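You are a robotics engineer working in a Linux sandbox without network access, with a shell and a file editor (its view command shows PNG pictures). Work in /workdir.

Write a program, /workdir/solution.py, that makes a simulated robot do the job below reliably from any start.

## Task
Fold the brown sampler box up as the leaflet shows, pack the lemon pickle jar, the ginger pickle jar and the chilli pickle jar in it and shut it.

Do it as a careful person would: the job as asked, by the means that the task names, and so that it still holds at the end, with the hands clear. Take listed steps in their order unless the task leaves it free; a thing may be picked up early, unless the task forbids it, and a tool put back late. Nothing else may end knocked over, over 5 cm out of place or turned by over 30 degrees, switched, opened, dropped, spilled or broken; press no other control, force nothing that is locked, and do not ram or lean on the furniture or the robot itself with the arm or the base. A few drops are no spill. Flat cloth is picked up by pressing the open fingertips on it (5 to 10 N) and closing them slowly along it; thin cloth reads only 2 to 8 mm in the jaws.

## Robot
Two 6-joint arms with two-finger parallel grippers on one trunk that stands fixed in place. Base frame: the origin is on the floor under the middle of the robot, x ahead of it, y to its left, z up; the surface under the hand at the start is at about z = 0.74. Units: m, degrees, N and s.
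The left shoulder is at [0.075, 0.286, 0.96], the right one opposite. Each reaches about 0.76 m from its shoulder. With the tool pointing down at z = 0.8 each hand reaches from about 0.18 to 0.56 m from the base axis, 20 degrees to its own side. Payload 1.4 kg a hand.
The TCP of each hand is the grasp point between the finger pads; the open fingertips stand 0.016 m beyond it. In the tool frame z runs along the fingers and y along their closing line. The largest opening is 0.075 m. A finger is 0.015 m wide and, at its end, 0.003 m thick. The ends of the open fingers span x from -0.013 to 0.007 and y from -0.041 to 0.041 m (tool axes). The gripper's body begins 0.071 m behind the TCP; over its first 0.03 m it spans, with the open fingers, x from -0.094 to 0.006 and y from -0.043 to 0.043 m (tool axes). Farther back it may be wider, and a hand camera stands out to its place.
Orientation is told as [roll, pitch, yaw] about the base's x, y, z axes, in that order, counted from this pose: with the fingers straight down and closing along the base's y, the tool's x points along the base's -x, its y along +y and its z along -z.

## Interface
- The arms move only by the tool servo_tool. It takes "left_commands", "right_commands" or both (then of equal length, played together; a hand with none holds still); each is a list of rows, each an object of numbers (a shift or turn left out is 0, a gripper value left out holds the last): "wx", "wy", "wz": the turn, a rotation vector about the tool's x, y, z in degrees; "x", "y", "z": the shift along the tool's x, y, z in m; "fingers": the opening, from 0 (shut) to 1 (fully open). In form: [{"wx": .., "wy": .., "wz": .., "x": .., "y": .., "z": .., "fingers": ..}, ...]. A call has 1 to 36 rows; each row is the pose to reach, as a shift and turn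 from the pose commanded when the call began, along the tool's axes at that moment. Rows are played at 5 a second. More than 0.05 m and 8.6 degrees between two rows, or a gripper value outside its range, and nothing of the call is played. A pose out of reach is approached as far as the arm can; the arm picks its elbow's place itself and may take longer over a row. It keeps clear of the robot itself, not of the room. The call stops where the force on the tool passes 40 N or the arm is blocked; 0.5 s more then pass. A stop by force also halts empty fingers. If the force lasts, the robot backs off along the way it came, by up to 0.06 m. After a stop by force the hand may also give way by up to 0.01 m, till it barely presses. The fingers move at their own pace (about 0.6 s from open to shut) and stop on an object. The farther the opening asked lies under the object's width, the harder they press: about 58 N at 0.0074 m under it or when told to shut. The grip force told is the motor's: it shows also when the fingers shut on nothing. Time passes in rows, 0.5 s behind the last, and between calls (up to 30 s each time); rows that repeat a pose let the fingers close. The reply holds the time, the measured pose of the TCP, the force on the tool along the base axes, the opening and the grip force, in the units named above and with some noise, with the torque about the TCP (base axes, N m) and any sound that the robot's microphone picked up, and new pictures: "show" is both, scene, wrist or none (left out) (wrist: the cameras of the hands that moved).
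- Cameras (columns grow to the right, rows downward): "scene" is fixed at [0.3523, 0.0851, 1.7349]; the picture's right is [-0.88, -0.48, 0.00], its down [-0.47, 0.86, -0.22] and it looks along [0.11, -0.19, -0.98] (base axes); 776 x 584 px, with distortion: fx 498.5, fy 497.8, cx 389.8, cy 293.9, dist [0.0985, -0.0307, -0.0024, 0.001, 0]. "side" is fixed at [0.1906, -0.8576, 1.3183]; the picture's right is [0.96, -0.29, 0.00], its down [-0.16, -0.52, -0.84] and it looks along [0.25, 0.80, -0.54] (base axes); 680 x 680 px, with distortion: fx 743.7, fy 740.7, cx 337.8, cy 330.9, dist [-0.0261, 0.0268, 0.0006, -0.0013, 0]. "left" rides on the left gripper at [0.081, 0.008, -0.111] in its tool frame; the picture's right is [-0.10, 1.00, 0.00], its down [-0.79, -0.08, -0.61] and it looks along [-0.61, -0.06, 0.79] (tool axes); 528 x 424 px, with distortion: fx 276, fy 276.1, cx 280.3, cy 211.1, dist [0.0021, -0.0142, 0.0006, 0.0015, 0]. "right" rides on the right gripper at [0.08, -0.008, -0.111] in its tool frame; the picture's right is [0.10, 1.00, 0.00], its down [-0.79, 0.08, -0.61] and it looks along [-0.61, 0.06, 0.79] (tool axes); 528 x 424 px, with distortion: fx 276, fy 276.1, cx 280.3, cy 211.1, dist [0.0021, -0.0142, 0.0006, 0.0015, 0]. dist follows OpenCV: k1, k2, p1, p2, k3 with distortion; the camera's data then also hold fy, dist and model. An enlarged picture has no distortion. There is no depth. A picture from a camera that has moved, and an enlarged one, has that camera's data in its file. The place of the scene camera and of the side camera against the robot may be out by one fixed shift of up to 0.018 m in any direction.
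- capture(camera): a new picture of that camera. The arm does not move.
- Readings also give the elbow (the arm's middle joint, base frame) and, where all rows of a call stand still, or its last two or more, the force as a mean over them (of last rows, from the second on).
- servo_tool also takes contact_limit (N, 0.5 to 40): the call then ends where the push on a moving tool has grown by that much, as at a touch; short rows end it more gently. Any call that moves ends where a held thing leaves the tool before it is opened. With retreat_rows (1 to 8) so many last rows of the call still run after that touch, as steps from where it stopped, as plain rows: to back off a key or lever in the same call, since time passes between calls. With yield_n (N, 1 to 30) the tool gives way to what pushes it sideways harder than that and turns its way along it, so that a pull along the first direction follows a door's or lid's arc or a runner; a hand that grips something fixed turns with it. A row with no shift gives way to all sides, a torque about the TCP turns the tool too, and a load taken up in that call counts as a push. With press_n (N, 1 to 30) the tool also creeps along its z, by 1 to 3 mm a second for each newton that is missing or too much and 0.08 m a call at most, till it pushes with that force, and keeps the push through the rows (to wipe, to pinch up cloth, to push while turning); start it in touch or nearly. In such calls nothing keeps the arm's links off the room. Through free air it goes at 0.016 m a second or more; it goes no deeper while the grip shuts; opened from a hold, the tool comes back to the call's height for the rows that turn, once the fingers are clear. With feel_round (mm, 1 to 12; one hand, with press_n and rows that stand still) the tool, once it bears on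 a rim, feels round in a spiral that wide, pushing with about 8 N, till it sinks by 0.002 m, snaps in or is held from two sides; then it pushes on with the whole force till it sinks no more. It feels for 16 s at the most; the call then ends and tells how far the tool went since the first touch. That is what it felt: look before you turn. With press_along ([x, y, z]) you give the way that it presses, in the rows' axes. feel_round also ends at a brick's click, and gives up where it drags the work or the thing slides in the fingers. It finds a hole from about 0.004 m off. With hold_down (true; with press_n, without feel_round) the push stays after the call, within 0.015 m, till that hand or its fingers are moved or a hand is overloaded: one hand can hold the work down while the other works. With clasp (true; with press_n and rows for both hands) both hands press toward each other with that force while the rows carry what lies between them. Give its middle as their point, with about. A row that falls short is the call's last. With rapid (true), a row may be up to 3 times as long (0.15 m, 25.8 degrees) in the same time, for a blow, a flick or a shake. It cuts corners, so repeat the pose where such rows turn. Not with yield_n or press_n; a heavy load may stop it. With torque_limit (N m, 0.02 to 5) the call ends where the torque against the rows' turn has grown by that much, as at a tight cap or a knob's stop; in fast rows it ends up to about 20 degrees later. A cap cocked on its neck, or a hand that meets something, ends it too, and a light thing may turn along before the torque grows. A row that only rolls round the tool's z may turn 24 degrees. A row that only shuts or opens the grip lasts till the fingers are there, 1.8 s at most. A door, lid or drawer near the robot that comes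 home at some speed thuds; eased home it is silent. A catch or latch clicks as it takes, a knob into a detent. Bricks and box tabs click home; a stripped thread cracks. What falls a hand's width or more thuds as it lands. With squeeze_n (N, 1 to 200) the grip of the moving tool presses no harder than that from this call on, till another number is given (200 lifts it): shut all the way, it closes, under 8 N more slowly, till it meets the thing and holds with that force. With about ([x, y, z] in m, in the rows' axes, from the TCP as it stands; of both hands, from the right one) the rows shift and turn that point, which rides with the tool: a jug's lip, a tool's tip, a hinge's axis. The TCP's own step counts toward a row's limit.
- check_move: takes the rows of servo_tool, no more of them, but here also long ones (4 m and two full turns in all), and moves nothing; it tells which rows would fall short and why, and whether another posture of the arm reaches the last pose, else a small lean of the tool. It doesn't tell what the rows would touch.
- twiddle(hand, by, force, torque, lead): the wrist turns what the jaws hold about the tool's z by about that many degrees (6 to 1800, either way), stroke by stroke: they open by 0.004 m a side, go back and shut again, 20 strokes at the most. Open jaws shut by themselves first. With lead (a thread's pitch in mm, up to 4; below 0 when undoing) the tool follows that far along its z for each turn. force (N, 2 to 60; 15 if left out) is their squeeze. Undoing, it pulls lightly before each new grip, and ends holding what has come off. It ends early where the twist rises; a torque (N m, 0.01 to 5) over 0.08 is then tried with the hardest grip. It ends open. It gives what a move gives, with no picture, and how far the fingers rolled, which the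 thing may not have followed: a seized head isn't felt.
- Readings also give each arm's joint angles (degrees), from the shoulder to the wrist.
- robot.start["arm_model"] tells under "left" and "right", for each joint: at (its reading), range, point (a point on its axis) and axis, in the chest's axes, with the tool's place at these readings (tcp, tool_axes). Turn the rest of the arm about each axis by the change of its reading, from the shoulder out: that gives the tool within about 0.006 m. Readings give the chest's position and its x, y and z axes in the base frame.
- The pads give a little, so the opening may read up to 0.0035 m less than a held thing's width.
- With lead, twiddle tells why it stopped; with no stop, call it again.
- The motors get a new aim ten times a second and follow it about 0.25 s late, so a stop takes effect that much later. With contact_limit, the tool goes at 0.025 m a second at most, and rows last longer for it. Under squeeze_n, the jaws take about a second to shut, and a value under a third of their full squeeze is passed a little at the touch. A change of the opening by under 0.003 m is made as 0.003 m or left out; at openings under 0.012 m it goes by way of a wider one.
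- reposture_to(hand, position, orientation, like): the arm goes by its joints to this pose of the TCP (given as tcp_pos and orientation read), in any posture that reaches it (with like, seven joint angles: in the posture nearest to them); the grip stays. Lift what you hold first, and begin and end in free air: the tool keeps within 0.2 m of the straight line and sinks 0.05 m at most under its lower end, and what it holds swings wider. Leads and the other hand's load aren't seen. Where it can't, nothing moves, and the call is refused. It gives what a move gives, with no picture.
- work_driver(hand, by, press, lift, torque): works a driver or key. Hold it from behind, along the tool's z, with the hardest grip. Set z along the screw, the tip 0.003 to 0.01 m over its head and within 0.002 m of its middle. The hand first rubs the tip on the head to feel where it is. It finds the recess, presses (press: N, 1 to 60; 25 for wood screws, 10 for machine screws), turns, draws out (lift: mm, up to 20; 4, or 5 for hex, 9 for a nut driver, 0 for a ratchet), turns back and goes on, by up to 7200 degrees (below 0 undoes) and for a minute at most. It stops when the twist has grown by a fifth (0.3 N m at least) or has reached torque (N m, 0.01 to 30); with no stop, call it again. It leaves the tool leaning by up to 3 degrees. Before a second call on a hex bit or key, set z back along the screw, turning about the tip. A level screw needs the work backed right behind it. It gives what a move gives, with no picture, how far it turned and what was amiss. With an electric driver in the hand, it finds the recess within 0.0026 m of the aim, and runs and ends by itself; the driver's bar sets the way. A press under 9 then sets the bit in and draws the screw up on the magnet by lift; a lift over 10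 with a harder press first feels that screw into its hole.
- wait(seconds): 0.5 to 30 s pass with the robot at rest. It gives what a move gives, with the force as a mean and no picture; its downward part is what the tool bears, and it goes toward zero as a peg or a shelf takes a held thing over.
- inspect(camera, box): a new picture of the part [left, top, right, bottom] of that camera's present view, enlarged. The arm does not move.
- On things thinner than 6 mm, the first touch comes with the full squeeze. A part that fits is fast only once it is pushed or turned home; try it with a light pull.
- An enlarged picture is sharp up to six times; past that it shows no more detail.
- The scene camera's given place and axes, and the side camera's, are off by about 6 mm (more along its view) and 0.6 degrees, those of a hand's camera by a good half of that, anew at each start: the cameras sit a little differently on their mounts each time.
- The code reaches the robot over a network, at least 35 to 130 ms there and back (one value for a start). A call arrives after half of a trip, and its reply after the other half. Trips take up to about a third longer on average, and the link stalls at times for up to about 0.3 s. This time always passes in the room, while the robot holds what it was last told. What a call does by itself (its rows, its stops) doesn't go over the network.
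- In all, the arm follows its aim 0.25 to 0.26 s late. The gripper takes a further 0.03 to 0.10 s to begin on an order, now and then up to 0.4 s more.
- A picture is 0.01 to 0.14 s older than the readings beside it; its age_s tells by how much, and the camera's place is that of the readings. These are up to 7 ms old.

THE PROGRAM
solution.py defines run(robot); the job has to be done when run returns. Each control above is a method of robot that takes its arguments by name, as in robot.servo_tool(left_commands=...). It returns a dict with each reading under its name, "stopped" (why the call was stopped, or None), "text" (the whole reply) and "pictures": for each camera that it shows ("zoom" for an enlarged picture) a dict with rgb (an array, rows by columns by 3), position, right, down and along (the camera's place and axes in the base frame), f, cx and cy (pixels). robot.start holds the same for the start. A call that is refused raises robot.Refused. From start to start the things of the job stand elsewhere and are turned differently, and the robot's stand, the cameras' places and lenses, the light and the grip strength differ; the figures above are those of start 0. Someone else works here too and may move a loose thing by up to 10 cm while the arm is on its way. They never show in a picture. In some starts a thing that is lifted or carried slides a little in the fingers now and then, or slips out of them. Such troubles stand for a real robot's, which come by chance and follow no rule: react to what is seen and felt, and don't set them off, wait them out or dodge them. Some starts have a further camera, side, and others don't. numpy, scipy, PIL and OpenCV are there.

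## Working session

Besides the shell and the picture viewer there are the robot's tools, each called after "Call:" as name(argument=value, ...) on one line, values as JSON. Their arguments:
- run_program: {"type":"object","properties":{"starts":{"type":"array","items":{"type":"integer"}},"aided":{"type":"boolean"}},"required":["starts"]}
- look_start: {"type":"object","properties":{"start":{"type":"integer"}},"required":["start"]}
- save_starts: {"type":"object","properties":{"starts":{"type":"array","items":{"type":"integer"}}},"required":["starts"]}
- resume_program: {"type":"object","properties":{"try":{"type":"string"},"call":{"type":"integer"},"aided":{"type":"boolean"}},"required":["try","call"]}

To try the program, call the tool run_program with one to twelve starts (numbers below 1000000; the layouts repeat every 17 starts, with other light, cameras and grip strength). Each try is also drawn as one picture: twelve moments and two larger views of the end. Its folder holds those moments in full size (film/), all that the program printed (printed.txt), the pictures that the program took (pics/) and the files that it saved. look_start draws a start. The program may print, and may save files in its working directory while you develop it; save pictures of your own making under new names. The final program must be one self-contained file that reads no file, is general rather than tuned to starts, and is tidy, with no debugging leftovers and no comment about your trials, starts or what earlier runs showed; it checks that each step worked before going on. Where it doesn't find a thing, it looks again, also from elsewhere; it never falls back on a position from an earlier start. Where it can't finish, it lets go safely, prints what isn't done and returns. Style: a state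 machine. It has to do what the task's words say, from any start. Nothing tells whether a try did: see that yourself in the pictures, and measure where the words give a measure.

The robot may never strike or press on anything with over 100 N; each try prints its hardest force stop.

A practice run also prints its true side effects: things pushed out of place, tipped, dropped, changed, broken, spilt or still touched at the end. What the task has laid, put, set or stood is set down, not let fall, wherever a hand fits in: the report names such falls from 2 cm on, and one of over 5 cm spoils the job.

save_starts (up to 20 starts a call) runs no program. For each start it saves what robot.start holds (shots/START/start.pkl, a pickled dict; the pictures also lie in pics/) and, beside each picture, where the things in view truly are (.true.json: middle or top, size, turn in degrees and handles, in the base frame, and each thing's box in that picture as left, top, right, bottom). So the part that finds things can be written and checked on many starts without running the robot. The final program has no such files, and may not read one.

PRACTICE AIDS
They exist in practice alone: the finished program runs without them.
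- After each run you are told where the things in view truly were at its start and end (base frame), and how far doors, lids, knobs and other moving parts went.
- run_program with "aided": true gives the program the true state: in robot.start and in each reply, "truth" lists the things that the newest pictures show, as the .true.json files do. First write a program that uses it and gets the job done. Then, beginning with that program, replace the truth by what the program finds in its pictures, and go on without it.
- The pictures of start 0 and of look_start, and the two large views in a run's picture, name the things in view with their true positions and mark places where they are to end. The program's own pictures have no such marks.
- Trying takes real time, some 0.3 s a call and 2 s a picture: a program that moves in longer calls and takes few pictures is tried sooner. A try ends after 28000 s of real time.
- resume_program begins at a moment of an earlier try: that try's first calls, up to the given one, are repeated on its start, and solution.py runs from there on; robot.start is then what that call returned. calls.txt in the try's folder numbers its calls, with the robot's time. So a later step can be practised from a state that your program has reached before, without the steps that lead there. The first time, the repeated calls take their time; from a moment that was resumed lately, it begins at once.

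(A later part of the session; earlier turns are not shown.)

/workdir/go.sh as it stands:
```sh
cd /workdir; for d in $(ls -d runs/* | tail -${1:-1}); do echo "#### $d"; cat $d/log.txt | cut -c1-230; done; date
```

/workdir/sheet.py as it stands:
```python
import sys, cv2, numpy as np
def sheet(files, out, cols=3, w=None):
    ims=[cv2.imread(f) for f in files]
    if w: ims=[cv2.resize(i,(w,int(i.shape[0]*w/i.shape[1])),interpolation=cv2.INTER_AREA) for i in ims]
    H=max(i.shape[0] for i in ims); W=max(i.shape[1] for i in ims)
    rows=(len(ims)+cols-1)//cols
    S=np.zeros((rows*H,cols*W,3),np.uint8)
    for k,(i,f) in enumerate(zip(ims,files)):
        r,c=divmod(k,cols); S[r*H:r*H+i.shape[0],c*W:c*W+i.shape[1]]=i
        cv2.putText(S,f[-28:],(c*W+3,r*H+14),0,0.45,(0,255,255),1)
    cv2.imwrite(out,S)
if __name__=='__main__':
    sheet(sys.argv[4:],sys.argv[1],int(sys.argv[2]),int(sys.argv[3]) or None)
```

```bash
/workdir/go.sh
```

```text
#### runs/093_start13
resumed 0.0007 /workdir/runs/090_start13/snap176.pkl
== back_wall call 176 t343 cpu1
  a0 L approach<take_front_wall:1132 0:8.7/0.85 fro=90+1 top=80-2 inn=99+2 Fwa=89-0 FFea=90+0 FBea=90-4 Nwa=89-0 NFea=90-1 NBea=90-2 box(330 -129 53 t0) err(5 7 -0.7)
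  a1 SL carry<back_wall:1573 0:17.0/0.62 15:17.1/0.63 box(407 -34 48 t0) err(1 5 -0.0)
  a3 SL back_wall:1579 0:16.9/0.66 15:16.9/0.66 [back 15] fro=90-2 inn=102-1 bac=15-0 box(410 -32 47 t1)
== crease_lid call 187 t361 cpu4
    carry<crease_lid:1593 l tip[77. 22. 12.] F[ 1. -2.  4.] w8.6 g55 a5 box(411 -35 60 t0) err(0 8 -13.2)
  a6 SL carry<crease_lid:1593 0:23.8/0.75 err(2 5 -0.9)
    crease_lid:1595 l tip[77.  7. 12.] F[-1.  2.  1.] w8.6 g55 a8 bac=20-4 box(411 -37 60 t23)
  a9 SR approach<crease_lid:1599 0:28.0/0.87 lid=-3+1 err(-1 3 -0.7)
    crease_lid:1600 r tip[-309.  -22.   64.] F[ 0.  0. -1.] w12.2 g0 a11
    pinch<crease_lid:1601 r tip[-309.  -22.   64.] F[ 1. -0.  0.] w2.1 g55 a12
    crease_lid:1612 l tip[83.  6. 13.] F[-0. -4.  0.] w8.4 g55 a13 top=77+1 inn=104-3 lid=67-69 box(412 -36 60 t0) err(1 6 -0.7)
    crease_lid:1612 r tip[-136.  -21.  208.] F[ 4. -2.  2.] w2.1 g55 a14
    crease_lid:1614 r tip[-137.    0.  247.] F[-1.  1. -3.] w30.0 g0 a15 lid=53-54
  a16 SRL crease_lid:1617 0:29.1/0.68 [lid 51] lid=53-2
== wings call 208 t384 cpu8
  a19 R approach<bend_wing:1650 0:6.7/0.84 NBea=88+2
    bend_wing:1652 r tip[-174.   97.  135.] F[3. 1. 1.] w15.2 g0 
    pinch<bend_wing:1653 r tip[-173.   97.  135.] F[ 2. -0. -0.] w2.1 g55 
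    bend_wing:1654 r tip[-180.   82.  206.] F[ 1.  1. -2.] w25.1 g0 
  a20 SR bend_wing:1657 0:29.2/0.85 lid=46+0 fla=-2+1 Nwi=67-3
  a22 R approach<squeeze_wing:1668 0:6.9/0.84
    squeeze_wing:1669 r tip[-169.  110.  131.] F[ 0. -0.  1.] w53.0 g0 
    squeeze_wing:1670 r tip[-171.   44.  130.] F[-2.  6.  0.] w14.8 g6 
    squeeze_wing:1672 r tip[-175.   45.  128.] F[-0.  1.  0.] w3.0 g55 
    squeeze_wing:1674 r tip[-204.  105.  216.] F[ 1.  1. -2.] w45.0 g0 
  a23 SR squeeze_wing:1677 0:22.9/0.65 15:23.1/0.68 fro=90-5 lid=46-5 Nwi=95+3 box(420 -37 62 t1)
  a25 R approach<bend_wing:1650 0:0.0/0.00 15:0.0/0.00 0:12.4/0.94 0:12.4/0.94 0:12.4/0.94 0:12.4/0.94 0:0.0/0.00
TROUBLE the box is not to be seen [('wings', 1635), ('bend_wing', 1650), ('approach', 1072), ('locate', 1900), ('locate', 1059)]
  a26 
  a27 
  a28 
END call 231 t431 cpu15
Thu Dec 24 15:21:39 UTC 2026
```

```bash
cd /workdir; d=runs/093_start13; python3 sheet.py v/a.png 3 528 $d/a019.png $d/a023.png $d/a024.png $d/a025.png $d/a026.png $d/a028.png
```

```text
(no output)
```

View /workdir/v/a.png

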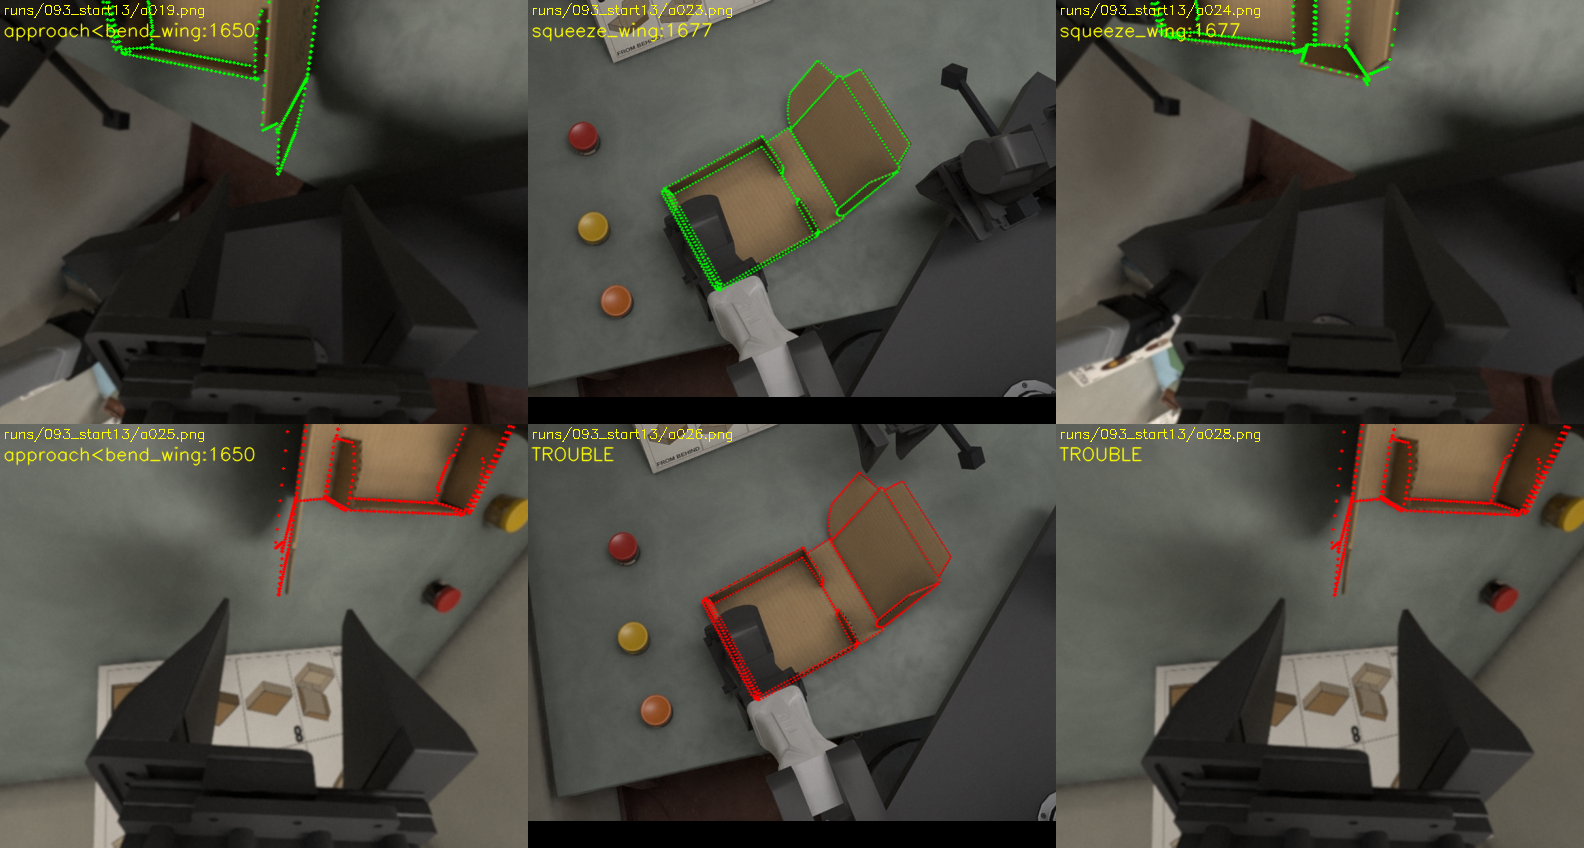

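```bash
cd /workdir && wc -l src/*.py && cat mk.sh go.sh
```

```text
   133 src/dev.py
    29 src/dry.py
   179 src/m0_geo.py
   121 src/m1_box.py
   257 src/m2_see.py
   407 src/m3_rig.py
   296 src/m4_hands.py
   514 src/m5_job.py
    37 src/m6_run.py
  1973 total
#!/bin/bash
# mk.sh [dev settings] ; "final" builds without the harness
cd /workdir; python3 - "$1" <<'P'
import sys,glob
parts=[open(f).read().strip('\n') for f in sorted(glob.glob('src/m[0-9]*.py'))]
s='\n\n\n'.join(parts[:-1])+'\n\n'+parts[-1]+'\n'
if sys.argv[1]!='final': s+=open('src/dev.py').read()+sys.argv[1]+'\n'
open('solution.py','w').write(s); compile(s,'solution.py','exec')
P
cd /workdir; for d in $(ls -d runs/* | tail -${1:-1}); do echo "#### $d"; cat $d/log.txt | cut -c1-230; done; date
```

```bash
cd /workdir && cat src/m0_geo.py src/m1_box.py
```

```text
"""Folds the sampler box in the leaflet's order, packs the three jars and shuts the lid.

Lengths are metres in the base frame and millimetres in the box frame (u towards the front
wall, v towards the near side wall, z up from the table). Angles are degrees unless noted.
"""
import collections
import itertools
import math
import re

import cv2
import numpy as np
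from scipy.spatial import cKDTree
from scipy.spatial.transform import Rotation

HANDS = ('left', 'right')
UP = np.array([0.0, 0.0, 1.0])
ALONG = np.array([0.0, 1.0, 0.0])
DOWN = np.diag([-1.0, 1.0, -1.0])
TABLE = 0.74
TIP = 0.016
RAD = math.pi / 180


# ---------------------------------------------------------------- geometry

def unit(v):
    v = np.asarray(v, float)
    return v / np.linalg.norm(v, axis=-1, keepdims=True)


def cs(angle):
    return math.cos(angle * RAD), math.sin(angle * RAD)


def turn(vector):
    """Rotation matrix of a rotation vector in radians."""
    return cv2.Rodrigues(np.array(vector, float))[0]


def rot(axis, angle):
    return turn(unit(axis) * angle * RAD)


def rotvec(R):
    return Rotation.from_matrix(R).as_rotvec()


def frame(z, x):
    """Tool axes with the fingers along z and the camera towards x."""
    z = unit(z)
    x = unit(np.asarray(x, float) - z * (z @ x))
    return np.stack([x, np.cross(z, x), z], 1)


def facing(azimuth, pitch=0):
    """Tool pointing down, camera behind it, fingers pitched forward towards the azimuth."""
    return rot(UP, azimuth) @ rot([0, 1, 0], -pitch) @ DOWN


def steps(a, b, d=8):
    return list(np.linspace(a, b, int(math.ceil(abs(b - a) / d)) + 1))[1:]


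def skew(v):
    return np.array([[0, -v[2], v[1]], [v[2], 0, -v[0]], [-v[1], v[0], 0]])


def bearing(v):
    return math.degrees(math.atan2(v[1], v[0]))


# A pose of the point midway between the fingertips, with the opening in mm and the force
# that the hand is to exert at a point (at the fingertips unless given).
Aim = collections.namedtuple('Aim', 'tip R opening force at', defaults=(None,) * 5)


class Frame:
    """Axes at a point of the room, in which places are told in millimetres."""

    def __init__(self, origin, axes):
        self.origin, self.axes = np.asarray(origin, float), np.asarray(axes, float)

    def point(self, p):
        return self.origin + np.asarray(p, float) @ self.axes.T / 1000

    def local(self, X):
        return (X - self.origin) @ self.axes * 1000

    def aim(self, tip, fingers, camera, opening=None, force=None, at=None):
        return Aim(self.point(tip), frame(self.axes @ fingers, self.axes @ camera), opening,
                   None if force is None else self.axes @ force, None if at is None else self.point(at))

    def crease(self, point, outward, camera):
        return Crease(self.point(point), self.axes @ np.array([outward, camera, UP], float).T)


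def way(angle):
    """Direction of a panel that is folded up by this angle, in the axes of its crease."""
    c, s = cs(angle)
    return np.array([c, 0, s])


class Crease(Frame):
    """Axes at a crease: outward, along it towards the hand's camera, and towards the inside face."""

    def jaws(self, tip, angle, opening, pitch=0, force=None, at=None):
        """The jaws parallel to a panel at this angle, pitched over towards the camera."""
        c, s = cs(pitch)
        return self.aim(tip, -way(angle) * c - ALONG * s, ALONG, opening, force, at)

    def astride(self, angle, opening, radius, pitch=0, force=None):
        return self.jaws(way(angle) * radius, angle, opening, pitch, force)

    def finger(self, tip, angle, gap, opening=None, pitch=0, force=None):
        """The same, told by the tip of the finger on the inside (gap > 0) or on the outside (gap < 0)."""
        opening = abs(gap) if opening is None else opening
        return self.jaws(tip + way(angle - 90) * gap / 2, angle, opening, pitch, force, tip)


def lying(x, y, heading):
    """The frame of the box when it lies at this place."""
    return Frame([x, y, TABLE], rot(UP, heading))


class Chain:
    """Forward and inverse kinematics of one arm, from the robot's own arm model."""
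    JOINTS = [0, 1, 3, 4, 5, 6]

    def __init__(self, model, chest):
        self.zero = np.array(model['at'])[self.JOINTS] * RAD
        self.limits = np.array(model['range'])[self.JOINTS] * RAD
        self.points = np.array(model['point'])[self.JOINTS] + chest
        self.axes = unit(np.array(model['axis'])[self.JOINTS])
        self.skews = np.array([skew(axis) for axis in self.axes])
        u, _, v = np.linalg.svd(np.array(model['tool_axes']).T)
        self.tool = u @ v
        self.tip = np.array(model['tcp']) + chest + self.tool[:, 2] * TIP

    def forward(self, q):
        """Fingertips, tool axes and each joint's point and axis; q may be a stack of postures."""
        d = (q - self.zero)[..., None, None]
        turns = np.eye(3) + np.sin(d) * self.skews + (1 - np.cos(d)) * (self.skews @ self.skews)
        R, t, points, axes = np.eye(3) + 0 * d[..., 0, :, :], 0, [], []
        for i in range(6):
            points.append(R @ self.points[i] + t)
            axes.append(R @ self.axes[i])
            R = R @ turns[..., i, :, :]
            t = points[-1] - R @ self.points[i]
        return R @ self.tip + t, R @ self.tool, np.stack(points, -2), np.stack(axes, -2)

    def jacobian(self, q):
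        tip, R, points, axes = self.forward(q)
        return tip, R, np.vstack([np.cross(axes, tip - points).T, axes.T])

    def inverse(self, tip, R, q=None):
        """Joint angles for a pose and their least distance to a limit (negative: not reachable)."""
        if q is None:
            azimuth = bearing(tip - R[:, 2] * 0.17 - self.points[0]) * RAD * np.sign(self.axes[0][2])
            for roll in (0, -1.3, 1.3):
                found = self.inverse(tip, R, [azimuth, 0.6, 1.7, 0.5, 1.57, roll])
                if found[1] > -20:
                    break
            return found
        q = np.array(q, float)
        for _ in range(25):
            reached, axes, J = self.jacobian(q)
            error = np.r_[tip - reached, 0.2 * rotvec(R @ axes.T)]
            if np.linalg.norm(error) < 1e-4:
                break
            J[3:] *= 0.2
            dq = np.linalg.solve(J.T @ J + 1e-4 * np.eye(6), J.T @ error)
            q += dq * min(1, 0.4 / np.abs(dq).max())
            q[2] = max(q[2], 0.01)
        q = (q + math.pi) % (2 * math.pi) - math.pi
        return q, self.margin(q) if np.linalg.norm(error) < 1e-3 else -99

    def margin(self, q):
        return np.minimum(q - self.limits[:, 0], self.limits[:, 1] - q).min() / RAD

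# ---------------------------------------------------------------- the carton

def mirrored(half):
    return half + [(u, -v) for u, v in reversed(half)]


def blank():
    """Panels of the flat blank: name -> (parent, point on the crease, way outward, outline)."""
    panels = {
        'base': (None, (0, 0), (1, 0), mirrored([(86.5, 81.5), (-86.5, 81.5)])),
        'front': ('base', (86.5, 0), (1, 0), mirrored([(135.6, 81.5), (86.5, 81.5)])),
        'top': ('front', (135.6, 0), (1, 0), mirrored([(142.5, 79), (135.6, 79)])),
        'inner': ('top', (142.5, 0), (1, 0), mirrored([(189, 28), (192.6, 30), (192.6, 60), (189, 62), (189, 78), (142.5, 78)])),
        'back': ('base', (-86.5, 0), (-1, 0), mirrored([(-86.5, 81.5), (-135.4, 81.5)])),
        'lid': ('back', (-135.4, 0), (-1, 0), mirrored([(-135.4, 77), (-298.4, 77)])),
        'flap': ('lid', (-298.4, 0), (-1, 0), mirrored([(-298.4, 71), (-338, 61)])),
    }
    for s, side in SIDES.items():
        def out(points):
            return [(u, s * v) for u, v in points]
        panels[side + ' wall'] = ('base', (0, s * 81.5), (0, s), out([(83.2, 81.5), (83.2, 131), (-83.2, 131), (-83.2, 81.5)]))
        panels[side + ' front ear'] = (side + ' wall', (83.2, 0), (1, 0), out([(83.2, 84), (141, 84), (141, 120), (119, 130), (83.2, 130)]))
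        panels[side + ' back ear'] = (side + ' wall', (-83.2, 0), (-1, 0), out([(-83.2, 84), (-140, 84), (-140, 120), (-119, 130), (-83.2, 130)]))
        panels[side + ' wing'] = ('lid', (0, s * 77), (0, s), out([(-140.4, 77), (-144.4, 89), (-153.4, 99), (-166.4, 108), (-184.4, 117), (-276, 117), (-291, 77)]))
    return panels


SIDES = {1: 'near', -1: 'far'}
PANELS = blank()
NAMES = list(PANELS)
SLOTS = [[(75, s * 26.5), (80.7, s * 26.5), (80.7, s * 63.3), (75, s * 63.3)] for s in SIDES]
HALF = 1.5


def unfold(angles):
    """Rotation and shift of each panel, from the flat blank's mid plane to the box frame."""
    Rs, ts = [np.eye(3)], [np.array([0, 0, HALF])]
    for name, angle in zip(NAMES[1:], angles):
        parent, point, (ou, ov), _ = PANELS[name]
        i, point, Q = NAMES.index(parent), np.array([*point, 0.0]), turn([ov * angle, -ou * angle, 0])
        ts.append(ts[i] + Rs[i] @ (point - Q @ point))
        Rs.append(Rs[i] @ Q)
    return np.array(Rs), np.array(ts)


class Outline:
    """Points along all cuts and creases of the blank, and a map that names the panel at a flat point."""
    ORIGIN = np.array([350, 140])

    def __init__(self, spacing=5.0):
        self.map = np.full((560, 1120), -1, np.int16)
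        for i, name in enumerate(NAMES):
            cv2.fillPoly(self.map, [self.cell(PANELS[name][3])], i)
        cv2.fillPoly(self.map, [self.cell(slot) for slot in SLOTS], -1)
        rows = []
        for i, corners in [(i, PANELS[name][3]) for i, name in enumerate(NAMES)] + [(0, slot) for slot in SLOTS]:
            corners = np.array(corners, float)
            for a, b in zip(corners, np.roll(corners, -1, 0)):
                n = int(np.linalg.norm(b - a) / spacing)
                out = unit([b[1] - a[1], a[0] - b[0]]) if n else None
                for k in range(n):
                    p = a + (b - a) * (k + 0.5) / n
                    out = out if self.panel_at(p - out * 1.5) == i else -out
                    j = self.panel_at(p + out)
                    joined = j >= 0 and PANELS[name][0] == NAMES[j]
                    if joined or j < 0 or PANELS[NAMES[j]][0] != name:
                        rows.append([i, j if joined else -1, *p, 0, *out, 0])
        rows = np.array(rows)
        self.panel, self.parent = rows[:, 0].astype(int), rows[:, 1].astype(int)
        self.point, self.out = rows[:, 2:5], rows[:, 5:8]
        grid = np.stack(np.meshgrid(np.arange(-340, 200, 7.0), np.arange(-133, 134, 7.0), 0), -1).reshape(-1, 3)
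        self.cloud = np.vstack([grid[self.panel_at(grid) >= 0], self.point])
        self.cloud_panel = np.r_[self.panel_at(grid)[self.panel_at(grid) >= 0], self.panel]

    def cell(self, p):
        return np.round((np.clip(np.array(p)[..., :2], (-349, -139), (209, 139)) + self.ORIGIN) * 2).astype(np.int32)

    def panel_at(self, p):
        ij = self.cell(p)
        return self.map[ij[..., 1], ij[..., 0]]

    def surface(self, angles):
        """Points all over the card, in the box frame."""
        Rs, ts = unfold(angles)
        return np.einsum('nij,nj->ni', Rs[self.cloud_panel], self.cloud) + ts[self.cloud_panel]

    def depths(self, Rs, ts, eye, targets):
        """Where the rays from the eye to the targets meet each panel (1: at the target; inf: not at all)."""
        found = []
        for i, (R, t) in enumerate(zip(Rs, ts)):
            e, d = (eye - t) @ R, (targets - eye) @ R
            k = -e[2] / np.where(np.abs(d[:, 2]) < 1e-9, 1e-9, d[:, 2])
            found.append(np.where((k > 0) & (self.panel_at(e + d * k[:, None]) == i), k, np.inf))
        return np.array(found)

    def visible(self, angles, eye):
        """The edges seen from the eye: panel, flat point, way along, way out, and whether card lies behind."""
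        Rs, ts = unfold(angles)
        R, n = Rs[self.panel], np.arange(len(self.panel))
        X = np.einsum('nij,nj->ni', R, self.point) + ts[self.panel]
        out, normal, ray = np.einsum('nij,nj->ni', R, self.out), R[:, :, 2], unit(eye - X)
        along = np.cross(normal, out)
        across = unit(np.cross(along, ray))
        across *= np.sign((across * out).sum(1) + 1e-9)[:, None]
        seen_from, crease = (normal * ray).sum(1), self.parent >= 0
        other = Rs[self.parent][:, :, 2]
        contour = crease & (seen_from * (other * ray).sum(1) < 0)
        X += np.where(contour[:, None], across, normal * np.sign(seen_from)[:, None]) * HALF
        ok = ~crease | contour | ((normal * other).sum(1) < 0.8)
        reach = np.linalg.norm(eye - X, axis=1)
        for shift in (-2.5, 2.5):
            k = self.depths(Rs, ts, eye, X + across * shift)
            k[self.panel, n] = np.inf
            k[self.parent[crease], n[crease]] = np.inf
            ok &= (1 - k.min(0)) * reach < 3
        k = self.depths(Rs, ts, eye, X + across * 5)
        backed = np.isfinite(k).any(0) | (crease & ~contour)
        flat = np.einsum('nji,nj->ni', R, X - ts[self.panel])
        return self.panel[ok], flat[ok], along[ok], across[ok], backed[ok]
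```

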